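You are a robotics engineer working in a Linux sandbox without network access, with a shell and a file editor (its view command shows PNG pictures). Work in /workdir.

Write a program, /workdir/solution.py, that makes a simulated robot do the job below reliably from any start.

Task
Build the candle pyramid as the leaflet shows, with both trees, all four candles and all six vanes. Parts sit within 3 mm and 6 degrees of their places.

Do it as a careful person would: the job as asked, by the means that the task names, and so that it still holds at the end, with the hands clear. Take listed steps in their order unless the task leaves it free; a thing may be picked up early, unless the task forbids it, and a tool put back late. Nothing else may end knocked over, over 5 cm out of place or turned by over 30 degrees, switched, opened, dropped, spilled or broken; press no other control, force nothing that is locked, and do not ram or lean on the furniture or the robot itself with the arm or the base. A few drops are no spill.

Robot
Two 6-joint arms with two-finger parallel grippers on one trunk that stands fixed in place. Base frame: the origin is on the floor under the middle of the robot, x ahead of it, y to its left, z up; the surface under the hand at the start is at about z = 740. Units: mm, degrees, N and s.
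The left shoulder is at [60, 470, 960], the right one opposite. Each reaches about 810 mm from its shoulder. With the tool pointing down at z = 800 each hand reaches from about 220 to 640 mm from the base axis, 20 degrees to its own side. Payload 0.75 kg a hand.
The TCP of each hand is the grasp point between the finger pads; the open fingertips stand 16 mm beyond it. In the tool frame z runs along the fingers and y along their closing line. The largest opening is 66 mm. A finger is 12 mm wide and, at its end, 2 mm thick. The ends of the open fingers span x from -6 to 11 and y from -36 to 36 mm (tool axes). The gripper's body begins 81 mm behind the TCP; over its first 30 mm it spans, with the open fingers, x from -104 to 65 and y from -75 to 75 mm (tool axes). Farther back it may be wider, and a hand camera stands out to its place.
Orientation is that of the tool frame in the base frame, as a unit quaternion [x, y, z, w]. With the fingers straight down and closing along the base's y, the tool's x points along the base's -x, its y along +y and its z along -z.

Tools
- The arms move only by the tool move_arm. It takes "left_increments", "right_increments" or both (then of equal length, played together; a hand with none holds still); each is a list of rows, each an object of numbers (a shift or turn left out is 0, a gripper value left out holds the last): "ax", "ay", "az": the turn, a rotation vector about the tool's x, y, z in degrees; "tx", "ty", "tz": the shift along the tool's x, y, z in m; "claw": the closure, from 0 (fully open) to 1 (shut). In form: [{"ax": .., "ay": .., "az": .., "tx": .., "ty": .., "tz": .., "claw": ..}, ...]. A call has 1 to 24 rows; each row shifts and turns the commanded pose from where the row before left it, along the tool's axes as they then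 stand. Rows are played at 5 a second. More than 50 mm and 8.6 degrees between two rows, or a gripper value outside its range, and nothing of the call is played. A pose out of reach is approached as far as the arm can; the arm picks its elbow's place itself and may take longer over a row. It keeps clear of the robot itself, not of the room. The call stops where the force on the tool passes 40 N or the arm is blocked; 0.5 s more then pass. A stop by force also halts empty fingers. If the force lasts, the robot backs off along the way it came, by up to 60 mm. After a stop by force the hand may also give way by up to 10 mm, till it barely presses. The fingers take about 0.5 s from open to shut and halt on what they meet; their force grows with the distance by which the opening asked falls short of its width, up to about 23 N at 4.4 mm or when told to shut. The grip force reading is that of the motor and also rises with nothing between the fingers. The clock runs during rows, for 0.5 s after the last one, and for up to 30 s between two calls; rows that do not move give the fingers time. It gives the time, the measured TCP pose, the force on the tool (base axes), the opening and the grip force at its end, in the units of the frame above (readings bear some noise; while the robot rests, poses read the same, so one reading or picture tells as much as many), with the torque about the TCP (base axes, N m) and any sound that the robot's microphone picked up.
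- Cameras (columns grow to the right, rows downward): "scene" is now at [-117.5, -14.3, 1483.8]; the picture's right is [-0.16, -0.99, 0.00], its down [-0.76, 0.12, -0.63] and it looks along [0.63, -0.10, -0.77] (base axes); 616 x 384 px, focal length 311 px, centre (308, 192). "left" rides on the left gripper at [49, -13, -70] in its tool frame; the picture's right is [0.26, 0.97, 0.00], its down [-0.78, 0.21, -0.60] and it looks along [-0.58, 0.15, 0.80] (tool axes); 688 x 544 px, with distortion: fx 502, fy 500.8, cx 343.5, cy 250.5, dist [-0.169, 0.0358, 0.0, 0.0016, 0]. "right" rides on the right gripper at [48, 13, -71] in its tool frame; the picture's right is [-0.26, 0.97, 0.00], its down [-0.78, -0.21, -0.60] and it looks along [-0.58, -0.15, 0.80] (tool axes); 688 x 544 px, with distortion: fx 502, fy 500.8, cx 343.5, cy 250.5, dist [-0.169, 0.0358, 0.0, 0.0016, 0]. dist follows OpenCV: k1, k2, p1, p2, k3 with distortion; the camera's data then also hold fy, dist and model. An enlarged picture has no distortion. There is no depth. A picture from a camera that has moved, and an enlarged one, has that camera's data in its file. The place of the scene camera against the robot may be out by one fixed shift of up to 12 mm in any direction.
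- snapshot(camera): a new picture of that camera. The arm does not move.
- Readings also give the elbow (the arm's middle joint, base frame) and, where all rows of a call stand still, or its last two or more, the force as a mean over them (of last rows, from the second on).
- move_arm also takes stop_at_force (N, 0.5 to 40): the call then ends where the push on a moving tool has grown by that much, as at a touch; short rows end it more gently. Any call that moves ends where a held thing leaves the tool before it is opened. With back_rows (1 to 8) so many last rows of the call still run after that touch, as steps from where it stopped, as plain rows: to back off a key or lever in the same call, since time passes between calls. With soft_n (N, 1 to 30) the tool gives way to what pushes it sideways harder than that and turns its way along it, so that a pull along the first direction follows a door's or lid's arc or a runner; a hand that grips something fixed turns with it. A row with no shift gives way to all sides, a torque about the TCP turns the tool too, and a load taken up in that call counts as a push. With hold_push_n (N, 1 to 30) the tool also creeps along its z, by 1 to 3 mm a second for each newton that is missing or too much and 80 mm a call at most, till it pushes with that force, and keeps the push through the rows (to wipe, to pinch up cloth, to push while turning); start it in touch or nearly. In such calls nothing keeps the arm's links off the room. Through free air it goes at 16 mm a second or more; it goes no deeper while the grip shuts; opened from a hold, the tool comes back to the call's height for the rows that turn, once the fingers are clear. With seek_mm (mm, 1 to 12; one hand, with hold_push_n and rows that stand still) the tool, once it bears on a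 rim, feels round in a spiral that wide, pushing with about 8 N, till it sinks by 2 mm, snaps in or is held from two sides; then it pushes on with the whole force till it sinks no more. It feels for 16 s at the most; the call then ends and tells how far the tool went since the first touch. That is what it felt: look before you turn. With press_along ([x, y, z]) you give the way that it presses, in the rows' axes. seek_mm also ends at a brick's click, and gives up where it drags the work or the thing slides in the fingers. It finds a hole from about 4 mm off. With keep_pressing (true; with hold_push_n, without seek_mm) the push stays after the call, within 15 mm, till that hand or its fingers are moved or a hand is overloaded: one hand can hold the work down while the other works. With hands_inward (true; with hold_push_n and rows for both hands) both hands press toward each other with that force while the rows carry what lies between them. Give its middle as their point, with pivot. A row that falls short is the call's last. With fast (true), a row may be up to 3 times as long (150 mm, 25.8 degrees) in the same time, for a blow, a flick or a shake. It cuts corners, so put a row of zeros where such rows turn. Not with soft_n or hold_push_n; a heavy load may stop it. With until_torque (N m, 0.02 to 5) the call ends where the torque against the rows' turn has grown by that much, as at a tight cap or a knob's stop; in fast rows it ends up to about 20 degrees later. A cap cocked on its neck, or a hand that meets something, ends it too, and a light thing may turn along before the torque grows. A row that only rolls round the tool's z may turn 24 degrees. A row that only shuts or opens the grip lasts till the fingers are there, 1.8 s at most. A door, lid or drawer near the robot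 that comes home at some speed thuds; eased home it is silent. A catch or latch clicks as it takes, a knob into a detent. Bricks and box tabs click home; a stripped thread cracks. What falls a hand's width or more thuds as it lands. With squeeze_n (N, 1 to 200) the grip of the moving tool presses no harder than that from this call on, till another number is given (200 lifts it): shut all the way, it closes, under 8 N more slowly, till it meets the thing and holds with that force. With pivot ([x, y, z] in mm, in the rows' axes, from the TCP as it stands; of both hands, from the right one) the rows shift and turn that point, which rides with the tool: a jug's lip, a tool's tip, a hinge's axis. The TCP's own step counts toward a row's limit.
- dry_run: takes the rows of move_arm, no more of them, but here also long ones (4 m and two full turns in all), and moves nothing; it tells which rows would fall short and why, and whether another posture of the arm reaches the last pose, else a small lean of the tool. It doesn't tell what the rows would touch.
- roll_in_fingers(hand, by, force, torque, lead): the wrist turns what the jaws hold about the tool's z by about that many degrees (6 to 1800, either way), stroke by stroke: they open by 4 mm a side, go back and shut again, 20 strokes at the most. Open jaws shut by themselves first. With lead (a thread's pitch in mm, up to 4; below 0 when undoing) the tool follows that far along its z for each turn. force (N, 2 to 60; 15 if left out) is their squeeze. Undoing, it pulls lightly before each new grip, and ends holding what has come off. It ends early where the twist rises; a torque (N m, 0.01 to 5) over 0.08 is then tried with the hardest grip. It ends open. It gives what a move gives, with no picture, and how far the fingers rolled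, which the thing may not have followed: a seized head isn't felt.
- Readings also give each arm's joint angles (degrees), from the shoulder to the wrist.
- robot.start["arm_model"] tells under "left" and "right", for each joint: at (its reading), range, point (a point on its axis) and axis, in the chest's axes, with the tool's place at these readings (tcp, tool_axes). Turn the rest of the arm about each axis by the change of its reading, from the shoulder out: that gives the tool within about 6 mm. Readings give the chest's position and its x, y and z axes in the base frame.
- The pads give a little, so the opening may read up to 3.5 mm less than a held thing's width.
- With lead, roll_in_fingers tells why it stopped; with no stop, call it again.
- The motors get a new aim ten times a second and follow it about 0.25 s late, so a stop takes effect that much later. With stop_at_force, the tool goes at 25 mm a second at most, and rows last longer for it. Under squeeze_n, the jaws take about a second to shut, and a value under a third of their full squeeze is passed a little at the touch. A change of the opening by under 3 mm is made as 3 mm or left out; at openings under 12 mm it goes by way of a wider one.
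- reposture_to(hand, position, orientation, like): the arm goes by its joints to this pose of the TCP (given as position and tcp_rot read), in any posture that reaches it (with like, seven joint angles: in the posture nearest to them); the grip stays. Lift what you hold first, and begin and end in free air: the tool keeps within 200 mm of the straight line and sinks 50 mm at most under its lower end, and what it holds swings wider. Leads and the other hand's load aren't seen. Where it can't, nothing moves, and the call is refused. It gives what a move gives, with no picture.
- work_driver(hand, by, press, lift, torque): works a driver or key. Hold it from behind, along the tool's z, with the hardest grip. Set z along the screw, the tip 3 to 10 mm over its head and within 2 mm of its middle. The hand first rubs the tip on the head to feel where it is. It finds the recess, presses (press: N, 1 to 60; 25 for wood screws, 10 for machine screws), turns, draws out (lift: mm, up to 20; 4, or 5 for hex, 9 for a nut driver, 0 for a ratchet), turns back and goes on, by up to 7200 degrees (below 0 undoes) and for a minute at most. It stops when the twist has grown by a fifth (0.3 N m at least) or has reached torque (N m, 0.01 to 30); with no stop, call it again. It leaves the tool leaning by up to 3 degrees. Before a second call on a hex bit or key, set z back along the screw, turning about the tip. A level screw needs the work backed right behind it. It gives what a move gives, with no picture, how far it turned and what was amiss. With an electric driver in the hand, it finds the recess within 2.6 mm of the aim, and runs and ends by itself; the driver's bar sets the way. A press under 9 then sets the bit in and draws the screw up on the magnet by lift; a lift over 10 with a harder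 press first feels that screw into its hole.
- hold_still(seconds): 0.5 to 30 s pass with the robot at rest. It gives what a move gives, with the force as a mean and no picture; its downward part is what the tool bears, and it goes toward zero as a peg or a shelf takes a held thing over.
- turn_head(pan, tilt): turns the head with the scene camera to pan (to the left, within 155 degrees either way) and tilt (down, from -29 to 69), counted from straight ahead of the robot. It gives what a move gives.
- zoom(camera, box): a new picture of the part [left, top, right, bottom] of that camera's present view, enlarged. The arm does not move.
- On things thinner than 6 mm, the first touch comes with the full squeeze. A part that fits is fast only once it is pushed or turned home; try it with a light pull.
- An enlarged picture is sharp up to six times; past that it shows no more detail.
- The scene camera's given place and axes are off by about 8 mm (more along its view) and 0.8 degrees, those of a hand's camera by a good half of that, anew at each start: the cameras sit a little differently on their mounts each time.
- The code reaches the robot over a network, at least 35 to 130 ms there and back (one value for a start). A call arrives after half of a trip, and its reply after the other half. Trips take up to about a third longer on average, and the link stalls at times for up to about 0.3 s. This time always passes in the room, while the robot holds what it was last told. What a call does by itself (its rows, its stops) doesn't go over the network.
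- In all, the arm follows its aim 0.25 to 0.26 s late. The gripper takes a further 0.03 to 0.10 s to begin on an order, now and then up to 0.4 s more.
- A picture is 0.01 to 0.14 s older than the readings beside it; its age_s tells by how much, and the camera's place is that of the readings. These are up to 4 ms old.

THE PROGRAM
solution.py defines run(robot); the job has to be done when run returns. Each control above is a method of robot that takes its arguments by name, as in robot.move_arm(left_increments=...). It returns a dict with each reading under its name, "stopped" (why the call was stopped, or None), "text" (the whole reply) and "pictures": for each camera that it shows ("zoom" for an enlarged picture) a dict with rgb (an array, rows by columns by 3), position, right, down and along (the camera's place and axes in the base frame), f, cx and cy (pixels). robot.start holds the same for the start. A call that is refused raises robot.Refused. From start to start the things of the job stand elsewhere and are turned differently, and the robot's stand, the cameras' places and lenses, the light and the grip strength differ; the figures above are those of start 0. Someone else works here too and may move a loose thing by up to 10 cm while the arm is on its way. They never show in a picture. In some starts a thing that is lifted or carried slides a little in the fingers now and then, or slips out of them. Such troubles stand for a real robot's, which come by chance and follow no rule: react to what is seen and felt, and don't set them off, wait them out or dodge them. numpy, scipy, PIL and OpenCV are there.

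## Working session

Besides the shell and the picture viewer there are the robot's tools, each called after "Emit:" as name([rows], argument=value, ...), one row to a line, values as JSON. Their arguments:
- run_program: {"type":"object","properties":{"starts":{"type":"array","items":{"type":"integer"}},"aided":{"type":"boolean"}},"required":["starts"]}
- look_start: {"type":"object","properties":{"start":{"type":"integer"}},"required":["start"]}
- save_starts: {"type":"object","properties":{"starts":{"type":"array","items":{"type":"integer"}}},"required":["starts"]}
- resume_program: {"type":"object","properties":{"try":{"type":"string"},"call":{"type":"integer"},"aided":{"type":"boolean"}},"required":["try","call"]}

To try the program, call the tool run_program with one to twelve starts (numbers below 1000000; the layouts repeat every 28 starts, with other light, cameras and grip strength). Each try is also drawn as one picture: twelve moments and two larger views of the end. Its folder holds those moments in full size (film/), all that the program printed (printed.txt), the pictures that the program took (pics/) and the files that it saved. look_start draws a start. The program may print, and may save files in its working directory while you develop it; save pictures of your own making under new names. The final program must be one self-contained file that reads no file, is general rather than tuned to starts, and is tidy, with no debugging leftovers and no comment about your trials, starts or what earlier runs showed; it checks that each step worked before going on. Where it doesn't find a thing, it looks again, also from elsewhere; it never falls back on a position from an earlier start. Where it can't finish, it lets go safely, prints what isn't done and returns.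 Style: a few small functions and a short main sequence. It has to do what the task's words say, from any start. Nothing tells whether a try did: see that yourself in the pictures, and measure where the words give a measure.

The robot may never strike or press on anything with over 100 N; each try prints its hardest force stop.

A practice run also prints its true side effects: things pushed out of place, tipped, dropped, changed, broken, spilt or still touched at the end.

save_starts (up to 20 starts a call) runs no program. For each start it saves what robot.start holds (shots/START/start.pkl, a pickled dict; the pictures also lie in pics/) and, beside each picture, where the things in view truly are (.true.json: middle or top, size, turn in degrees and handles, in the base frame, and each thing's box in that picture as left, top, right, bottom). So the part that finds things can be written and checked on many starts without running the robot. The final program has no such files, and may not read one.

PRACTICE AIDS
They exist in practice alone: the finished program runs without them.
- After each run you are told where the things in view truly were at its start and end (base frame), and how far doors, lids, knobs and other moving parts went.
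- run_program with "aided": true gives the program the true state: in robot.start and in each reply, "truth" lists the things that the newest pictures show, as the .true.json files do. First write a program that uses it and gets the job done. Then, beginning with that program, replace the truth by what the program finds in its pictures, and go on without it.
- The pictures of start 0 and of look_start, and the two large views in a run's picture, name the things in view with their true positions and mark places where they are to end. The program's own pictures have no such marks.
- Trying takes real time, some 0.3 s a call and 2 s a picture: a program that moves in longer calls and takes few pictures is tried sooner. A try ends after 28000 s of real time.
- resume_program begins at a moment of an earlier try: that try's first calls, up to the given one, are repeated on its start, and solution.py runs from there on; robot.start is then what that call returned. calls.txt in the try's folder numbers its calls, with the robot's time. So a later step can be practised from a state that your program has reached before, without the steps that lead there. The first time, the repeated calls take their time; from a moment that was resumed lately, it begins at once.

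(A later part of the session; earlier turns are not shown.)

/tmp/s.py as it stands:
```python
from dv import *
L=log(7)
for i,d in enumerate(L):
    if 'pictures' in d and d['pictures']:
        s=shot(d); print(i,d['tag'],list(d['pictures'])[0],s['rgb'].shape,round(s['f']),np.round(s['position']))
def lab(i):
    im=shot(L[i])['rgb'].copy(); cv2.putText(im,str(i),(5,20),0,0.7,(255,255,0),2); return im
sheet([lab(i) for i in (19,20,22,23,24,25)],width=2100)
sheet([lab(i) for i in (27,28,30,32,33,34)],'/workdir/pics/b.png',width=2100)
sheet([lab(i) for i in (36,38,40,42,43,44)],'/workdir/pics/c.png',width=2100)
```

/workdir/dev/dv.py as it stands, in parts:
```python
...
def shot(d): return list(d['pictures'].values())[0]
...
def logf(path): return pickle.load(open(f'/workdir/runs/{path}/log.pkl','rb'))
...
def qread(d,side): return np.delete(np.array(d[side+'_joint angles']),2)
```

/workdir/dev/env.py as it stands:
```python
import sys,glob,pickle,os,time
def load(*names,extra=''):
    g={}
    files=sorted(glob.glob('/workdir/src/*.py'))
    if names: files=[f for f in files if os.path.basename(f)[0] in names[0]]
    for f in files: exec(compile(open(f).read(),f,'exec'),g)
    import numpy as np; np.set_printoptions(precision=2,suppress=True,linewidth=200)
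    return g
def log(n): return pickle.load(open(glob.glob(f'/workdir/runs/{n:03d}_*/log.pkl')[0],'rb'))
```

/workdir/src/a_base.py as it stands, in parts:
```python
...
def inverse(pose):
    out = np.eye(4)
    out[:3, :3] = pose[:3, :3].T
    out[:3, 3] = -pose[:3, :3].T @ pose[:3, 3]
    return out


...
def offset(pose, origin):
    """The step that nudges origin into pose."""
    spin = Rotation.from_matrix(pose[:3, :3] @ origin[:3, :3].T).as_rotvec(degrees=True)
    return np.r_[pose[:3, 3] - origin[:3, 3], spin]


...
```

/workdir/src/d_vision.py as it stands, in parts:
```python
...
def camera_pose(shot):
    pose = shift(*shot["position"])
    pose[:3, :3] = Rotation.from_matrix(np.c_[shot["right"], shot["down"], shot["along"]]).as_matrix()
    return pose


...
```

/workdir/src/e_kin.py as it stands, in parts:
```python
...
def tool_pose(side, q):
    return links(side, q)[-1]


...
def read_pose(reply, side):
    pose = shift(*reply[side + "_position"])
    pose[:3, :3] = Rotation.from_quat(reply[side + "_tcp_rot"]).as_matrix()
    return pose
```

View /workdir/pics/a.png

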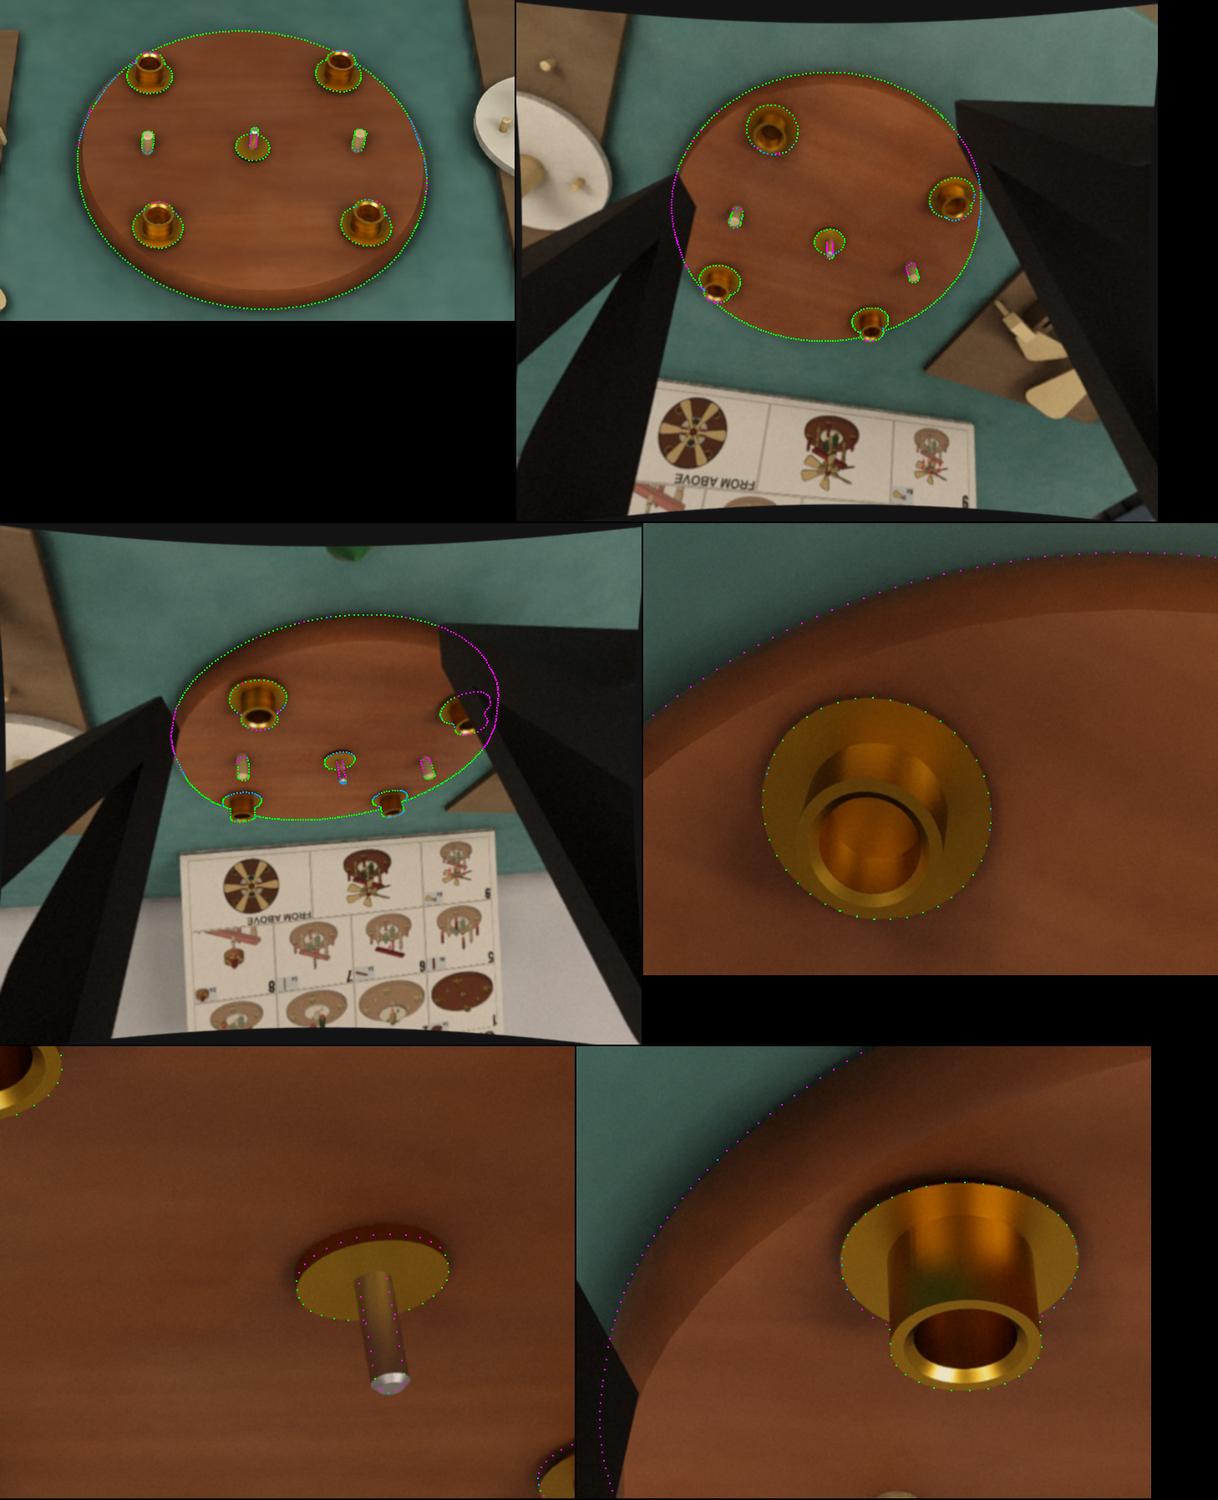

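View /workdir/pics/b.png

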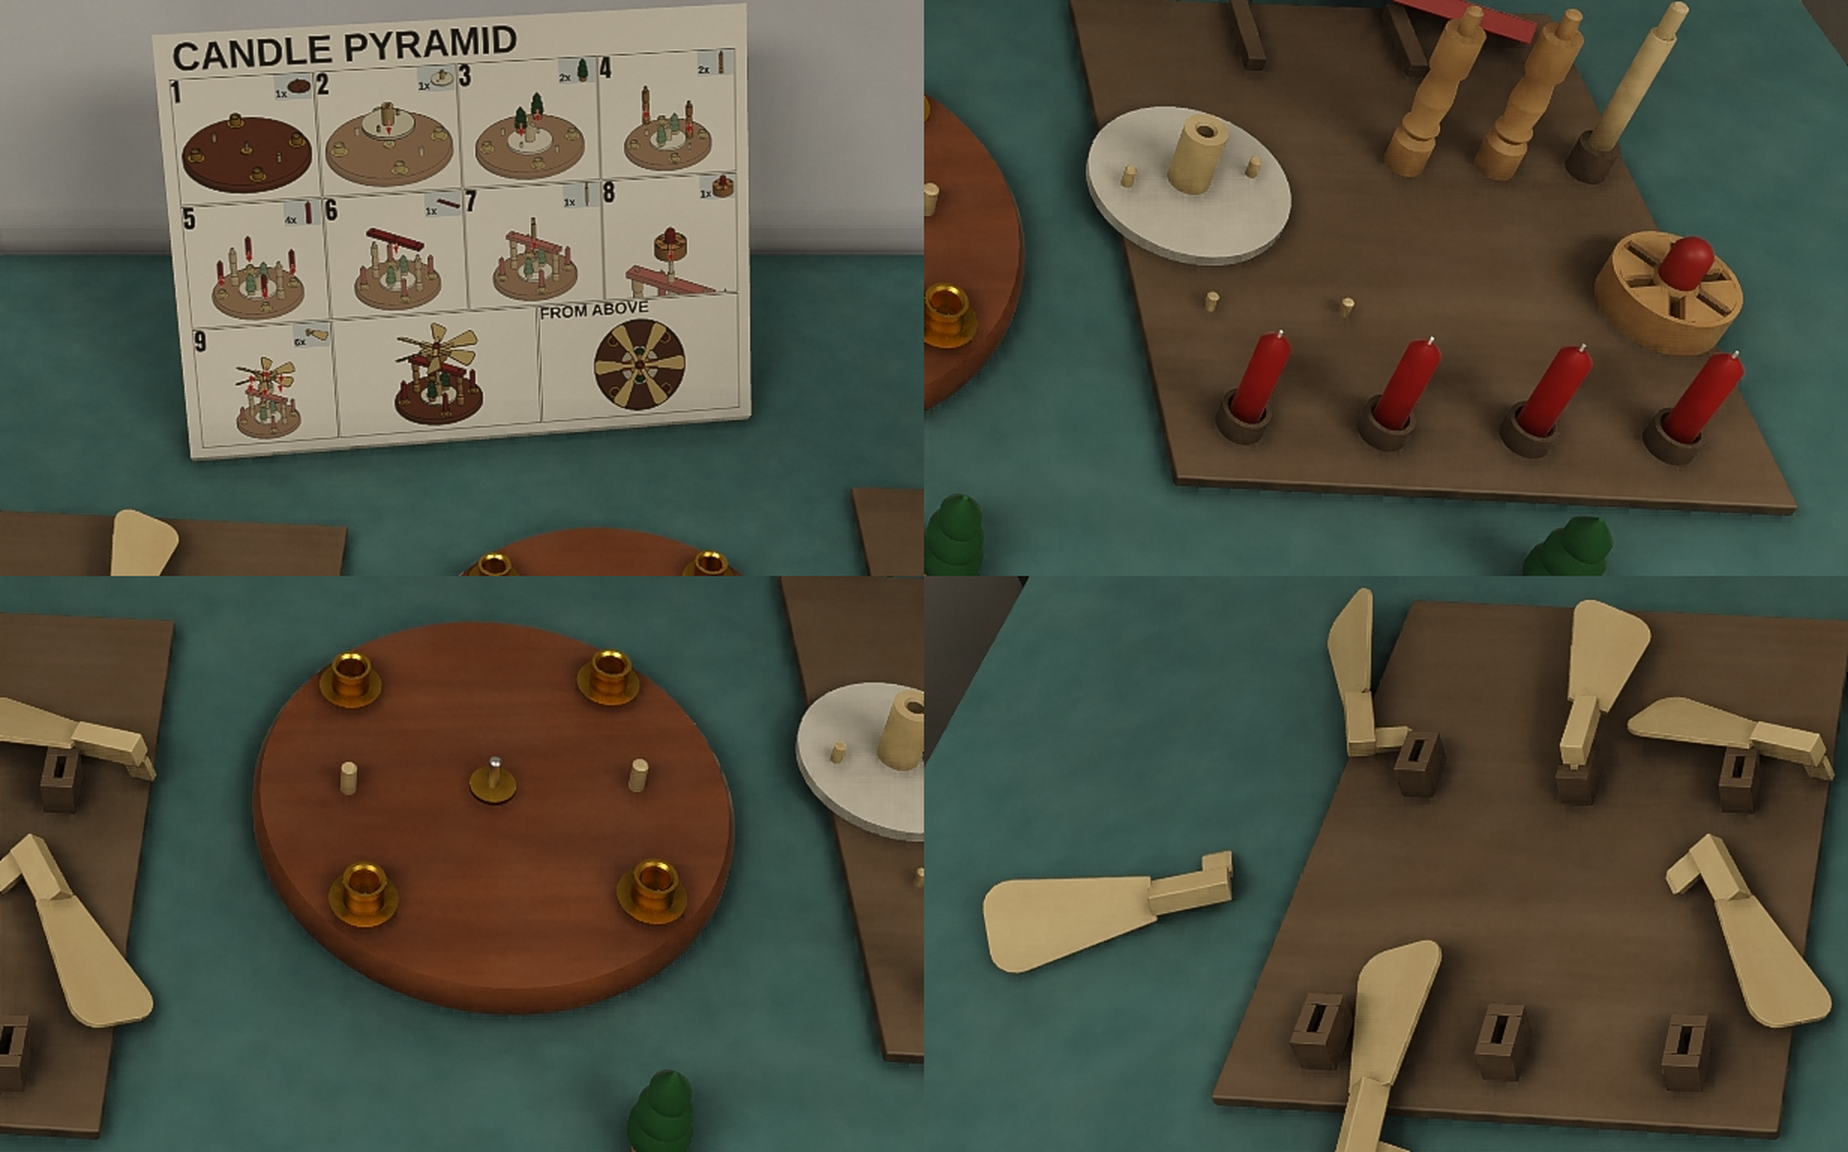

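View /workdir/pics/c.png

```text
The path /workdir/pics/c.png does not exist. Please provide a valid path.
```

```bash
cd /workdir/dev && echo $PYTHONPATH && cp /tmp/s.py s.py && python s.py | head -50
```

```text
0 start scene (384, 616, 3) 311 [-118.  -14. 1484.]
1  scene (384, 616, 3) 311 [-116.    0. 1485.]
2 base zoom (384, 616, 3) 1573 [-116.    0. 1485.]
3 tile zoom (384, 616, 3) 1862 [-116.    0. 1485.]
4 tile zoom (384, 616, 3) 1868 [-116.    0. 1485.]
5 tile zoom (384, 616, 3) 1862 [-116.    0. 1485.]
6 tile zoom (384, 616, 3) 1862 [-116.    0. 1485.]
7 tile zoom (384, 616, 3) 1862 [-116.    0. 1485.]
8 tile zoom (384, 616, 3) 1868 [-116.    0. 1485.]
9 tile zoom (384, 616, 3) 1862 [-116.    0. 1485.]
10 tile zoom (384, 616, 3) 1868 [-116.    0. 1485.]
11 base right (544, 688, 3) 502 [ 318. -208. 1028.]
12 base zoom zoom (541, 688, 3) 2546 [ 318. -208. 1028.]
13 base zoom zoom (541, 688, 3) 2235 [ 318. -208. 1028.]
14 base zoom zoom (541, 688, 3) 2689 [ 318. -208. 1028.]
15 base right (544, 688, 3) 502 [ 226. -223.  920.]
16 base zoom zoom (541, 688, 3) 2522 [ 226. -223.  920.]
17 base zoom zoom (541, 688, 3) 2084 [ 226. -223.  920.]
18 base zoom zoom (541, 688, 3) 2642 [ 226. -223.  920.]
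19 turntable right (544, 688, 3) 502 [ 469. -312. 1016.]
20 turntable zoom zoom (541, 688, 3) 1338 [ 469. -312. 1016.]
21 posts right (544, 688, 3) 502 [ 260. -465.  909.]
22 posts zoom zoom (541, 688, 3) 1035 [ 260. -465.  909.]
23 posts zoom zoom (541, 688, 3) 2459 [ 260. -465.  909.]
24 posts zoom zoom (541, 688, 3) 2500 [ 259. -465.  909.]
25 posts zoom zoom (541, 688, 3) 1392 [ 259. -465.  909.]
26 hub right (544, 688, 3) 502 [ 422. -524.  994.]
27 hub zoom zoom (541, 688, 3) 1706 [ 422. -524.  994.]
28 hub zoom zoom (541, 688, 3) 1134 [ 422. -524.  994.]
29 candle right (544, 688, 3) 502 [ 166. -532.  929.]
30 candle zoom zoom (541, 688, 3) 1528 [ 166. -532.  929.]
31 tree right (544, 688, 3) 502 [ 152. -360.  922.]
32 tree zoom zoom (541, 688, 3) 1655 [ 152. -360.  922.]
33 beam right (544, 688, 3) 502 [ 526. -447.  963.]
34 beam zoom zoom (541, 688, 3) 810 [ 526. -447.  963.]
35 vane left (544, 688, 3) 502 [ 402.  371. 1012.]
36 vane zoom zoom (541, 688, 3) 1068 [ 402.  371. 1012.]
37 vane left (544, 688, 3) 502 [290. 281. 936.]
38 vane zoom zoom (541, 688, 3) 1067 [290. 281. 936.]
39 standing left (544, 688, 3) 502 [404. 415. 957.]
40 standing zoom zoom (541, 688, 3) 1223 [404. 415. 957.]
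41 standing left (544, 688, 3) 502 [281. 168. 940.]
42 standing zoom zoom (541, 688, 3) 1229 [281. 168. 940.]
43 standing left (544, 688, 3) 502 [297. 345. 916.]
44 standing zoom zoom (541, 688, 3) 1223 [297. 345. 916.]
```

View /workdir/pics/a.png

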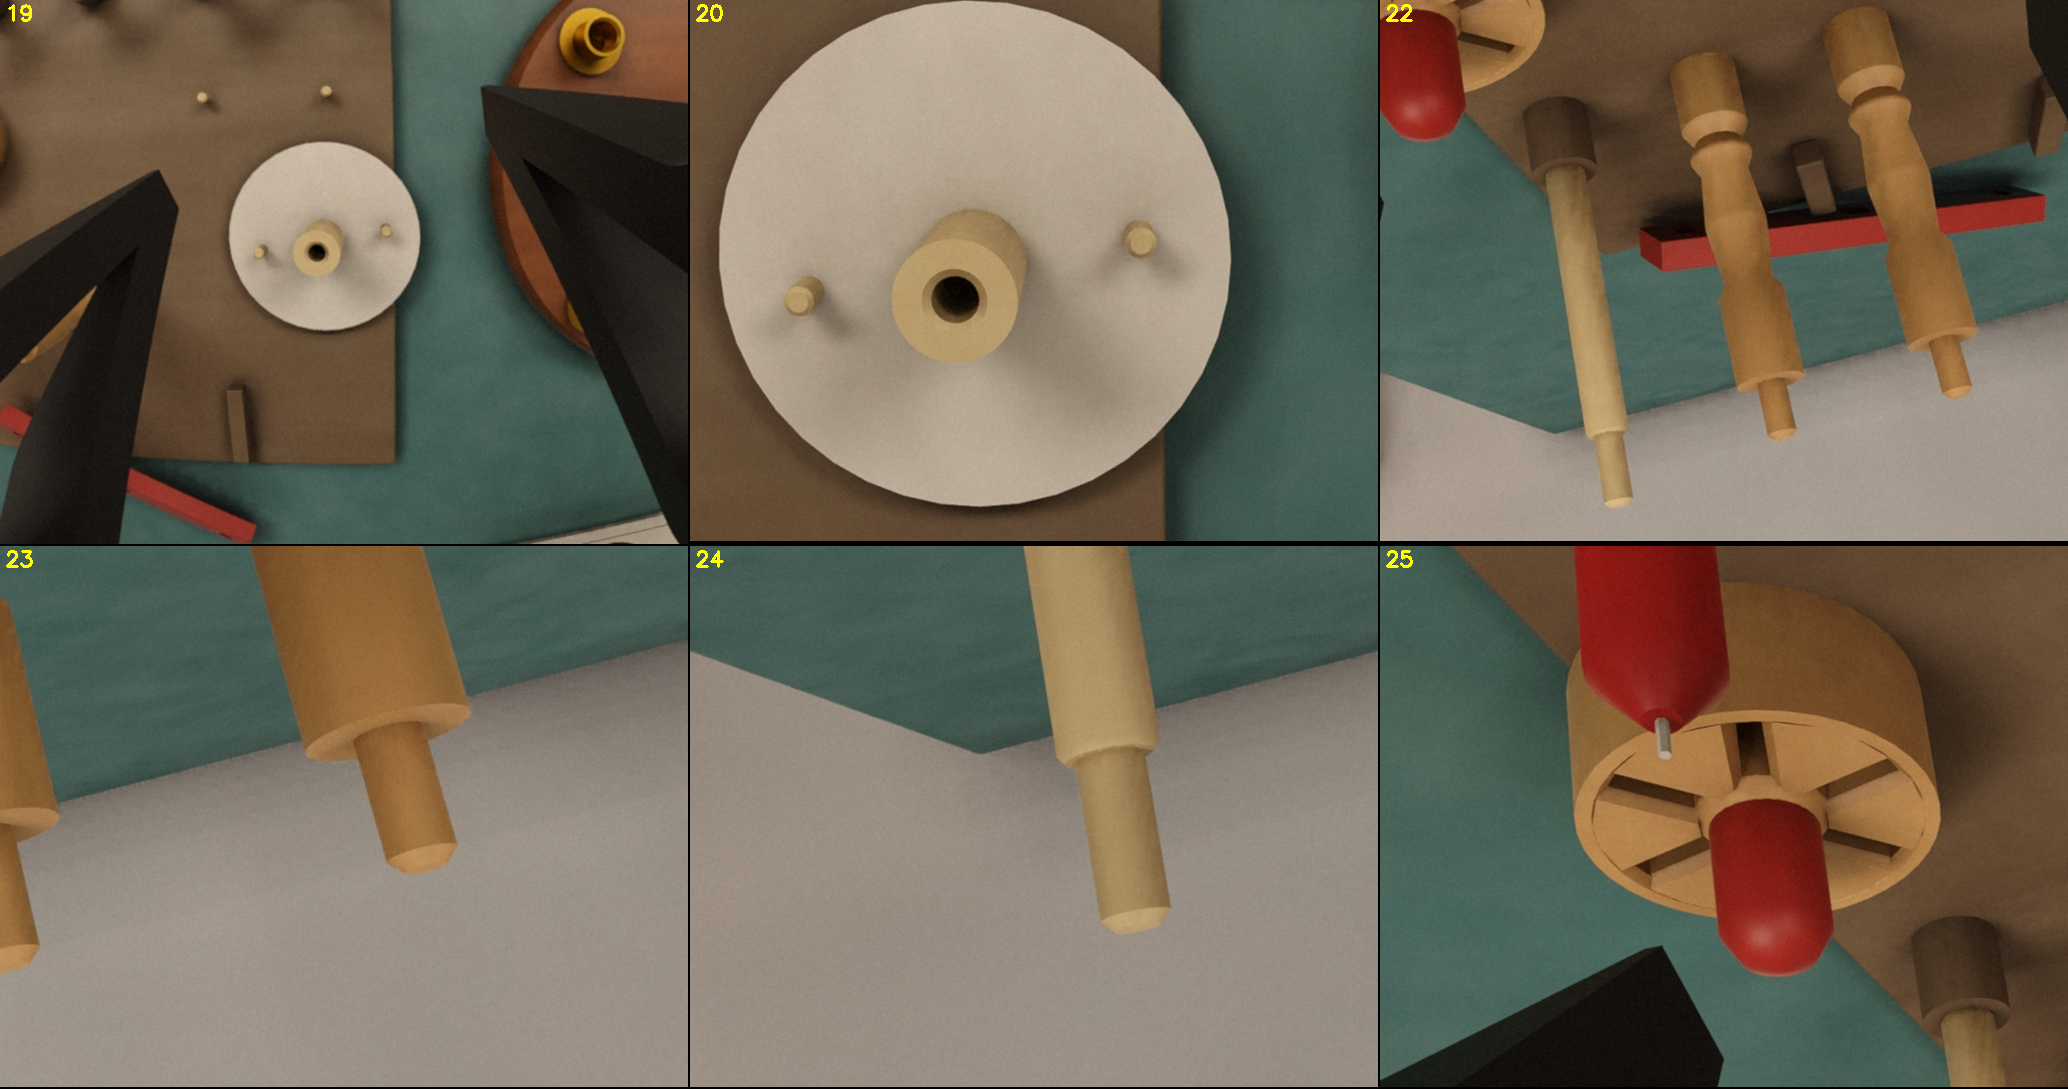

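View /workdir/pics/b.png

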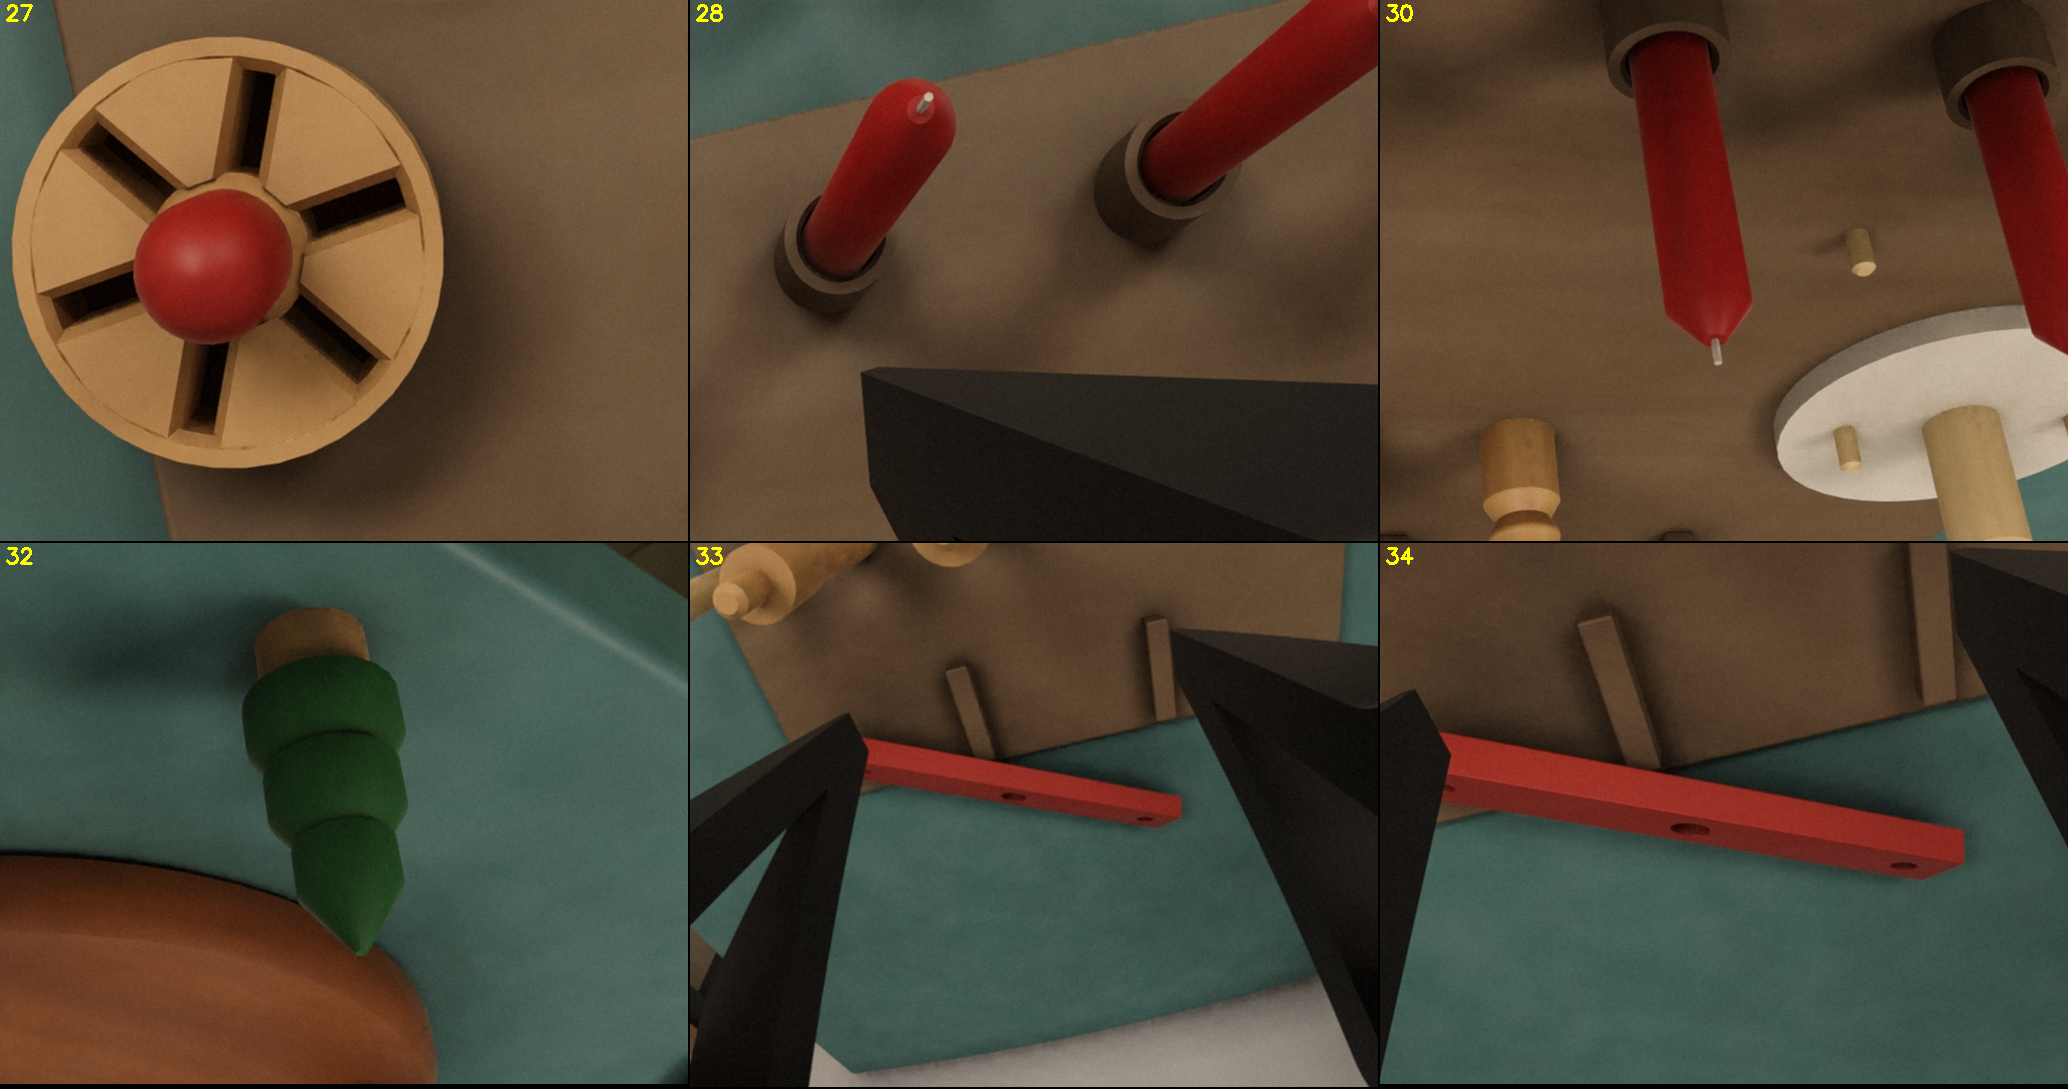

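View /workdir/pics/c.png

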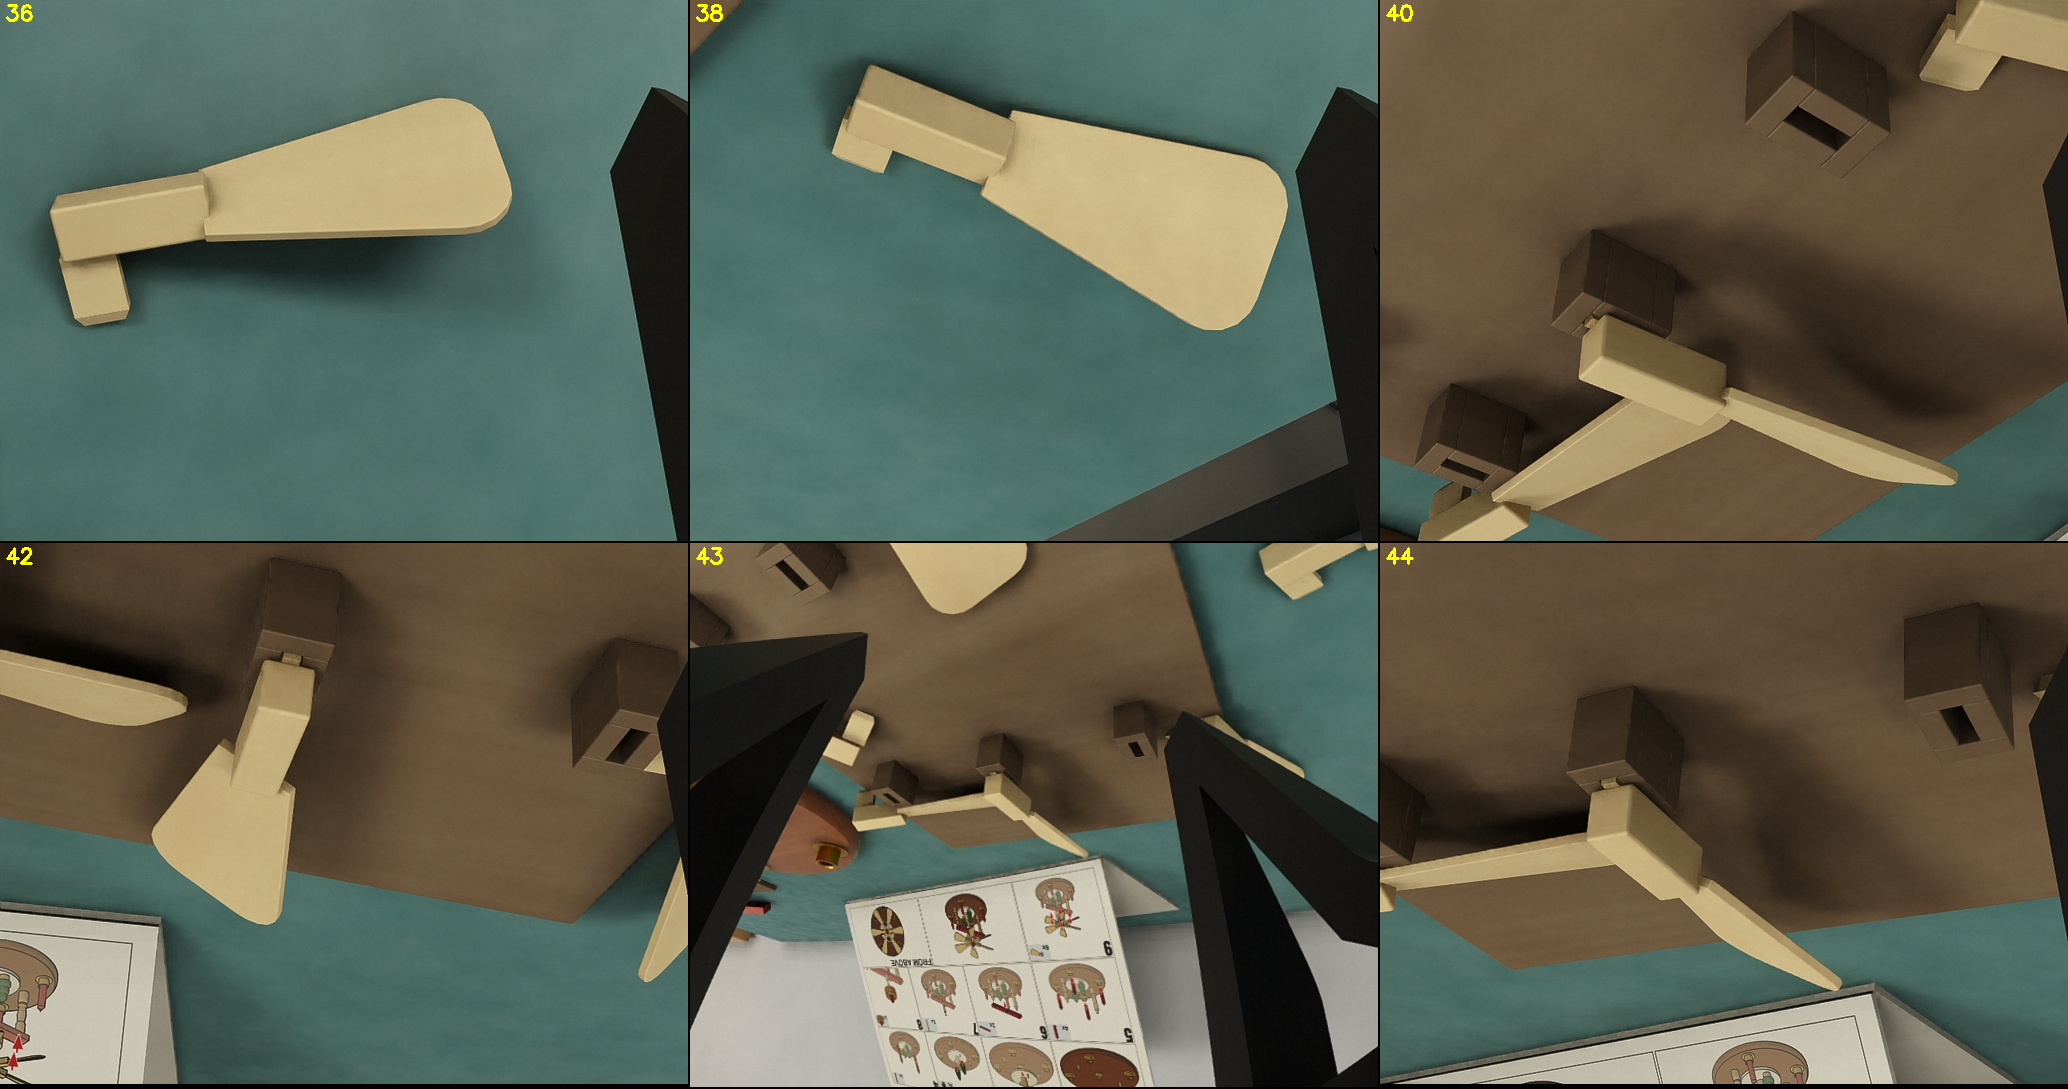

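```bash
cd /workdir/dev && cat > s.py <<'E'
import os; os.environ['MODS']='abcde'
from dv import *
L=logf('008_start0')
d=[x for x in L if x['tag']=='cal'][3]
print({k:v for k,v in d.items() if k!='pictures'})
s=shot(d); print({k:(v.tolist() if hasattr(v,'tolist') else v) for k,v in s.items() if k!='rgb'})
import json
for i in range(28):
    T=json.load(open(f'../shots/{i}/pics/000_scene.true.json'))['things']
    b=[t for t in T if t['name']=='pyramid base']
    if b:
        c=b[0]['centre']; print(i,c[:2],b[0]['yaw'],round(np.hypot(c[0]-60,c[1]-470)),round(np.hypot(c[0]-60,c[1]+470)),[(t['tilt']) for t in T if 'vane' in t['name']],[(t['centre'],t['yaw'],t['tilt']) for t in T if 'beam' in t['name']])
E
python s.py; cat ../solution.py | tail -25
```

```text
{'stopped': None, 'time': 24.1, 'left_position': [279.7, 540.9, 1094.8], 'left_tcp_rot': [-0.001, 1.0, -0.013, -0.002], 'left_contact_force': [2.7, 0.9, 1.5], 'left_mean force': [3.41, 0.58, 1.23], 'left_torque': [0.05, 0.09, 0.02], 'left_opening': 66.1, 'left_gripper_force': 0.0, 'left_joint angles': [-19.1, -23.4, 0.0, 106.6, 1.3, 97.5, -18.8], 'left_elbow': [-1.1, 449.0, 1259.0], 'right_position': [547.9, -207.9, 1000.4], 'right_tcp_rot': [0.871, 0.317, 0.288, -0.24], 'right_contact_force': [-2.5, -0.1, 2.8], 'right_mean force': [1.39, 0.08, 3.52], 'right_torque': [0.13, 0.02, -0.02], 'right_opening': 66.1, 'right_gripper_force': 0.1, 'right_joint angles': [18.8, 18.7, 0.0, 86.9, 39.5, 45.7, 137.8], 'right_elbow': [205.0, -420.8, 1224.9], "right joints allow a turn about the tool's z of": [30.0, -310.0], 'chest position': [0.0, 0.0, 960.1], 'chest axes': [[1.0, 0.0, 0.0], [0.0, 1.0, 0.0], [0.0, 0.0, 1.0]], 'head pan, tilt': [0.0, 50.1], 'truth': [{'name': 'pyramid base', 'centre': [495.0, -122.0, 760.0], 'size':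 [250.0, 250.0, 40.0], 'yaw': -89.0, 'tilt': 0, 'foot_top_z': [740.0, 780.0]}, {'name': 'slim candle', 'centre': [375.0, -328.0, 783.0], 'size': [14.0, 14.0, 70.0], 'yaw': -93.0, 'tilt': 0, 'foot_top_z': [748.0, 818.0]}, {'name': 'slim candle', 'centre': [371.0, -394.0, 783.0], 'size': [14.0, 14.0, 70.0], 'yaw': -93.0, 'tilt': 0, 'foot_top_z': [748.0, 818.0]}, {'name': 'slim candle', 'centre': [368.0, -460.0, 783.0], 'size': [14.0, 14.0, 70.0], 'yaw': -93.0, 'tilt': 0, 'foot_top_z': [748.0, 818.0]}, {'name': 'slim candle', 'centre': [364.0, -526.0, 783.0], 'size': [14.0, 14.0, 70.0], 'yaw': -93.0, 'tilt': 0, 'foot_top_z': [748.0, 818.0]}, {'name': 'turntable', 'centre': [520.0, -340.0, 771.0], 'size': [104.0, 104.0, 46.0], 'yaw': 6.0, 'tilt': 0, 'foot_top_z': [748.0, 794.0]}, {'name': 'little fir tree', 'centre': [303.0, -178.0, 772.0], 'size': [28.0, 28.0, 64.0], 'yaw': 135.0, 'tilt': 0, 'foot_top_z': [740.0, 804.0]}, {'name': 'little fir tree', 'centre': [293.0, -443.0, 772.0], 'size': [28.0, 28.0, 64.0], 'yaw': -58.0, 'tilt': 0, 'foot_top_z': [740.0, 804.0]}, {'name': 'turned post', 'centre': [538.0, -462.0, 806.0], 'size': [20.0, 19.0, 116.0], 'yaw': -93.0, 'tilt': 0, 'foot_top_z': [748.0, 864.0]}, {'name': 'turned post', 'centre': [536.0, -510.0, 806.0], 'size': [20.0, 19.0, 116.0], 'yaw': -93.0, 'tilt': 0, 'foot_top_z': [748.0, 864.0]}, {'name': 'cross beam', 'centre': [669.0, -483.0, 759.0], 'size': [180.0, 26.0, 12.0], 'yaw': 57.0, 'tilt': 37, 'foot_top_z': [740.0, 777.0]}, {'name': 'centre shaft', 'centre': [533.0, -558.0, 810.0], 'size': [12.0, 12.0, 123.0], 'yaw': -93.0, 'tilt': 0, 'foot_top_z': [749.0, 872.0]}, {'name': 'fan hub', 'centre': [443.0, -556.0, 773.0], 'size': [58.0, 58.0, 51.0], 'yaw': 35.0, 'tilt': 0, 'foot_top_z': [748.0, 799.0]}, {'name': 'fan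 vane', 'centre': [429.0, 410.0, 752.0], 'size': [112.0, 41.0, 38.0], 'yaw': 110.0, 'tilt': 77, 'foot_top_z': [721.0, 782.0]}, {'name': 'fan vane', 'centre': [340.0, 248.0, 753.0], 'size': [112.0, 41.0, 38.0], 'yaw': 1.0, 'tilt': 51, 'foot_top_z': [725.0, 782.0]}, {'name': 'fan vane', 'centre': [403.0, 95.0, 756.0], 'size': [112.0, 41.0, 38.0], 'yaw': -151.0, 'tilt': 56, 'foot_top_z': [724.0, 788.0]}], 'taken': '', 'tag': 'cal', 'side': 'right', 'qc': array([ 18.89,  18.75,  87.37,  39.49,  45.39, 137.87]), 'dirn': array([-1.,  1.,  1., -1., -1., -1.])}
{'position': [563.4, -239.5, 1079.9], 'right': [0.5059, -0.7674, -0.3939], 'down': [-0.8412, -0.54, -0.0281], 'along': [-0.1912, 0.3455, -0.9187], 'f': 502.0, 'cx': 343.5, 'cy': 250.5, 'fy': 500.8, 'dist': [-0.169, 0.0358, 0.0, 0.0016, 0.0], 'model': 'radial', 'age_s': 0.046}
0 [495.0, -122.0] -89.0 735 557 [77, 51, 56] [([669.0, -483.0, 759.0], 57.0, 37)]
1 [518.0, -45.0] 91.0 689 625 [17, 2, 72] [([704.0, -378.0, 746.0], -108.0, 0)]
2 [479.0, -38.0] 2.0 659 602 [49, 135, 22] [([379.0, -520.0, 752.0], -104.0, 4)]
3 [400.0, -38.0] -88.0 611 550 [77, 28, 77] [([600.0, -261.0, 761.0], 95.0, 6)]
4 [426.0, -53.0] -91.0 638 555 [25, 2, 10] [([593.0, -484.0, 755.0], -53.0, 6)]
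5 [517.0, -58.0] 8.0 698 615 [28, 31, 2] [([568.0, -431.0, 754.0], -87.0, 0)]
6 [432.0, -137.0] 87.0 712 499 [42, 77, 28] [([365.0, -631.0, 750.0], 0.0, 21)]
7 [477.0, 79.0] -179.0 572 689 [77, 34, 2] [([611.0, -354.0, 759.0], 67.0, 6)]
8 [432.0, -6.0] -87.0 604 595 [78, 2, 25] [([596.0, -478.0, 750.0], 170.0, 19)]
9 [482.0, 30.0] 3.0 610 654 [49, 77, 77] [([558.0, -310.0, 764.0], -90.0, 0)]
10 [440.0, 39.0] -93.0 575 635 [77, 77, 77] [([608.0, -260.0, 764.0], -90.0, 0)]
11 [482.0, 36.0] -89.0 605 659 [2, 151, 77] [([606.0, -373.0, 760.0], 24.0, 31)]
12 [493.0, -51.0] -173.0 677 603 [49, 77, 2] [([671.0, -431.0, 752.0], -163.0, 4)]
13 [451.0, 50.0] -85.0 574 651 [78, 2, 77] [([625.0, 26.0, 746.0], -88.0, 0)]
14 [410.0, -76.0] -98.0 649 527 [65, 2, 2] [([509.0, -499.0, 758.0], -96.0, 6)]
15 [428.0, 80.0] 175.0 536 662 [77, 77, 77] [([604.0, -276.0, 753.0], 5.0, 4)]
16 [387.0, -85.0] -173.0 644 505 [2, 10, 40] [([640.0, -438.0, 752.0], 131.0, 5)]
17 [518.0, 0.0] -90.0 656 656 [2, 28, 2] [([681.0, -220.0, 760.0], -98.0, 6)]
18 [518.0, -100.0] -90.0 731 589 [2, 2, 9] [([765.0, -438.0, 751.0], 74.0, 6)]
19 [519.0, -8.0] 2.0 663 651 [117, 77, 77] [([673.0, -304.0, 757.0], -55.0, 7)]
20 [387.0, 2.0] 2.0 571 574 [77, 77, 77] [([620.0, -281.0, 752.0], 21.0, 4)]
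21 [418.0, 0.0] -90.0 591 591 [77, 2, 69] [([572.0, -291.0, 764.0], -85.0, 0)]
22 [512.0, -71.0] 176.0 705 603 [40, 10, 77] [([726.0, -413.0, 757.0], 140.0, 9)]
23 [570.0, -57.0] 85.0 733 656 [77, 77, 77] [([730.0, -506.0, 746.0], -96.0, 0)]
24 [378.0, -166.0] -95.0 711 440 [11, 61, 49] [([568.0, -609.0, 754.0], -148.0, 0)]
25 [418.0, 0.0] -90.0 591 591 [76, 61, 27] [([558.0, -433.0, 754.0], 49.0, 0)]
26 [491.0, 34.0] -96.0 613 663 [78, 2, 65] [([673.0, -148.0, 746.0], 92.0, 0)]
27 [434.0, 49.0] -87.0 563 640 [77, 100, 77] [([634.0, -171.0, 746.0], 98.0, 0)]
            box=[int(round(t)) for t in (max(u,0),v,min(u+w,616),v+h)]
            keep('tile',{**b.r,**b.robot.zoom(camera='scene',box=box)})
def run(robot):
    b=JBot(robot); side='right'; rng=np.random.default_rng(2)
    b.go('left',toolR(0,0),[280,540,1100])
    Q=lambda: ik(side,*pose(b.r,side))
    q0=ik(side,toolR(42,35),np.array([470,-100,900.]))
    b.goq(side,q0,still=3)
    print('read vs ik',qof(b.r,side)-Q())
    # slow triangle, all joints at once
    for sg,n in ((1,8),(-1,16),(1,8)):
        for i in range(n):
            b.goq(side,b.q[side]+sg*np.array([.1,.25,.25,.25,.25,.25]))
            print('tri',(b.q[side]-q0).round(2),(Q()-q0).round(2))
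    A=np.array([.25,.8,.7,.6,.6,.5])
    for name,seq in (('fast',[2.5,-2.2,1.9,-1.6,1.3,-1,.7,-.4,0]),('slow',[1.8,1.8,-1.5,-1.5,1.2,1.2,-.9,-.9,.6,.6,-.3,-.3,0]),('long',[(-1)**i*a for i,a in enumerate(np.linspace(3,0,18))])):
        E=[];X=[]
        for k in range(8):
            q=q0+rng.normal(size=6)*1.0
            b.goq(side,q,*[q+A*a for a in seq]); E.append(Q()-q); X.append(pose(b.r,side)[1]-fk(side,q)[1])
        print(name,'mean',np.mean(E,0),'sd',np.std(E,0),'pos',np.mean(X,0),np.std(X,0))
    # absolute move
    R,p=fk(side,q0)
    for i in range(2):
        b.r=robot.reposture_to(hand=side,position=list(p+[0,0,10*i]),orientation=list(Rot.from_matrix(R).as_quat())); print(b.r['time'],Q()-q0,pose(b.r,side)[1]-p)
```

```bash
cd /workdir/dev && cat > s.py <<'E'
import os; os.environ['MODS']='abcde'
from dv import *
for r in ('008_start0','008_start7','008_start18'):
  L=logf(r)
  for side in ('left','right'):
    D=[x for x in L if x['tag']=='cal' and x['side']==side]
    A=[read_pose(d,side) for d in D]; B=[tool_pose(side,qread(d,side)) for d in D]; C=[camera_pose(shot(d)) for d in D]
    M=np.mean([inverse(a)@c for a,c in zip(A,C)],0); M[:3,:3]=Rotation.from_matrix(M[:3,:3]).as_matrix(); C=[c@inverse(M) for c in C]
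    v=lambda X,Y:np.var([offset(x,y) for x,y in zip(X,Y)],0)
    ab,ac,bc=v(A,B),v(A,C),v(B,C)
    f=lambda x:np.sign(x)*np.sqrt(np.abs(x))
    print(r,side,'tcp',f((ab+ac-bc)/2),'joints',f((ab+bc-ac)/2),'cam',f((ac+bc-ab)/2))
E
python s.py; ls ../runs/008_start0 ../runs/008_start0/pics | head -30; ls ../runs/008_start0/pics | wc -l; head -5 ../runs/008_start0/calls.txt | cut -c1-250; df -h /workdir | tail -1; grep -A3 -E "^fast|^slow|^long" ../runs/009_start0/printed.txt | cut -c1-250
```

```text
008_start0 left tcp [0.12 0.07 0.16 0.04 0.04 0.05] joints [0.24 0.29 0.4  0.06 0.04 0.04] cam [ 0.12  0.15 -0.09  0.01  0.01  0.  ]
008_start0 right tcp [-0.1  -0.06 -0.03  0.05  0.05  0.05] joints [0.28 0.34 0.26 0.05 0.03 0.04] cam [ 0.27  0.19  0.17  0.01  0.01 -0.01]
008_start7 left tcp [0.11 0.14 0.15 0.04 0.04 0.05] joints [0.21 0.21 0.29 0.04 0.04 0.03] cam [0.09 0.14 0.11 0.02 0.03 0.02]
008_start7 right tcp [-0.19 -0.03 -0.12  0.04  0.04  0.03] joints [0.33 0.31 0.36 0.04 0.06 0.04] cam [0.34 0.2  0.24 0.   0.03 0.02]
008_start18 left tcp [ 0.09 -0.07 -0.13  0.04  0.05  0.03] joints [0.3  0.32 0.45 0.05 0.05 0.05] cam [0.15 0.17 0.23 0.03 0.03 0.02]
008_start18 right tcp [-0.08 -0.02 -0.1   0.05  0.05  0.05] joints [0.29 0.27 0.39 0.05 0.06 0.04] cam [0.2  0.29 0.21 0.04 0.02 0.  ]
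../runs/008_start0:
calls.txt
film
film.png
log.pkl
pics
printed.txt
solution.py

../runs/008_start0/pics:
000_left.json
000_left.png
000_right.json
000_right.png
000_scene.json
000_scene.png
005_scene.json
005_scene.png
006_zoom.json
006_zoom.png
007_zoom.json
007_zoom.png
008_zoom.json
008_zoom.png
009_zoom.json
009_zoom.png
010_zoom.json
010_zoom.png
011_zoom.json
011_zoom.png
160
1 4.8 s move_arm
2 6.9 s move_arm
3 8.0 s turn_head
4 8.1 s snapshot
5 8.1 s zoom
/dev/vda        252G  2.0G   80G   3% /
fast mean [ 0.03  0.48  0.02 -0.85  0.27  0.6 ] sd [0.05 0.09 0.16 0.34 0.18 0.29] pos [-0.36 -1.68 -5.23] [0.73 0.63 0.98]
slow mean [-0.    0.62  0.07 -0.77  0.23  0.56] sd [0.05 0.1  0.18 0.24 0.2  0.27] pos [-0.51 -2.07 -6.84] [0.61 0.49 0.87]
long mean [ 0.07  0.47  0.24 -0.64  0.22  0.58] sd [0.05 0.06 0.12 0.25 0.2  0.25] pos [-1.51 -1.86 -6.48] [0.48 0.82 0.65]
151.3 [-0.    0.27 -0.08  0.38  0.12 -0.4 ] [-0.5  0.3 -2.3]
152.1 [ 0.    0.24  0.    0.46  1.59 -0.39] [-4.1 -2.7 -5.4]
```

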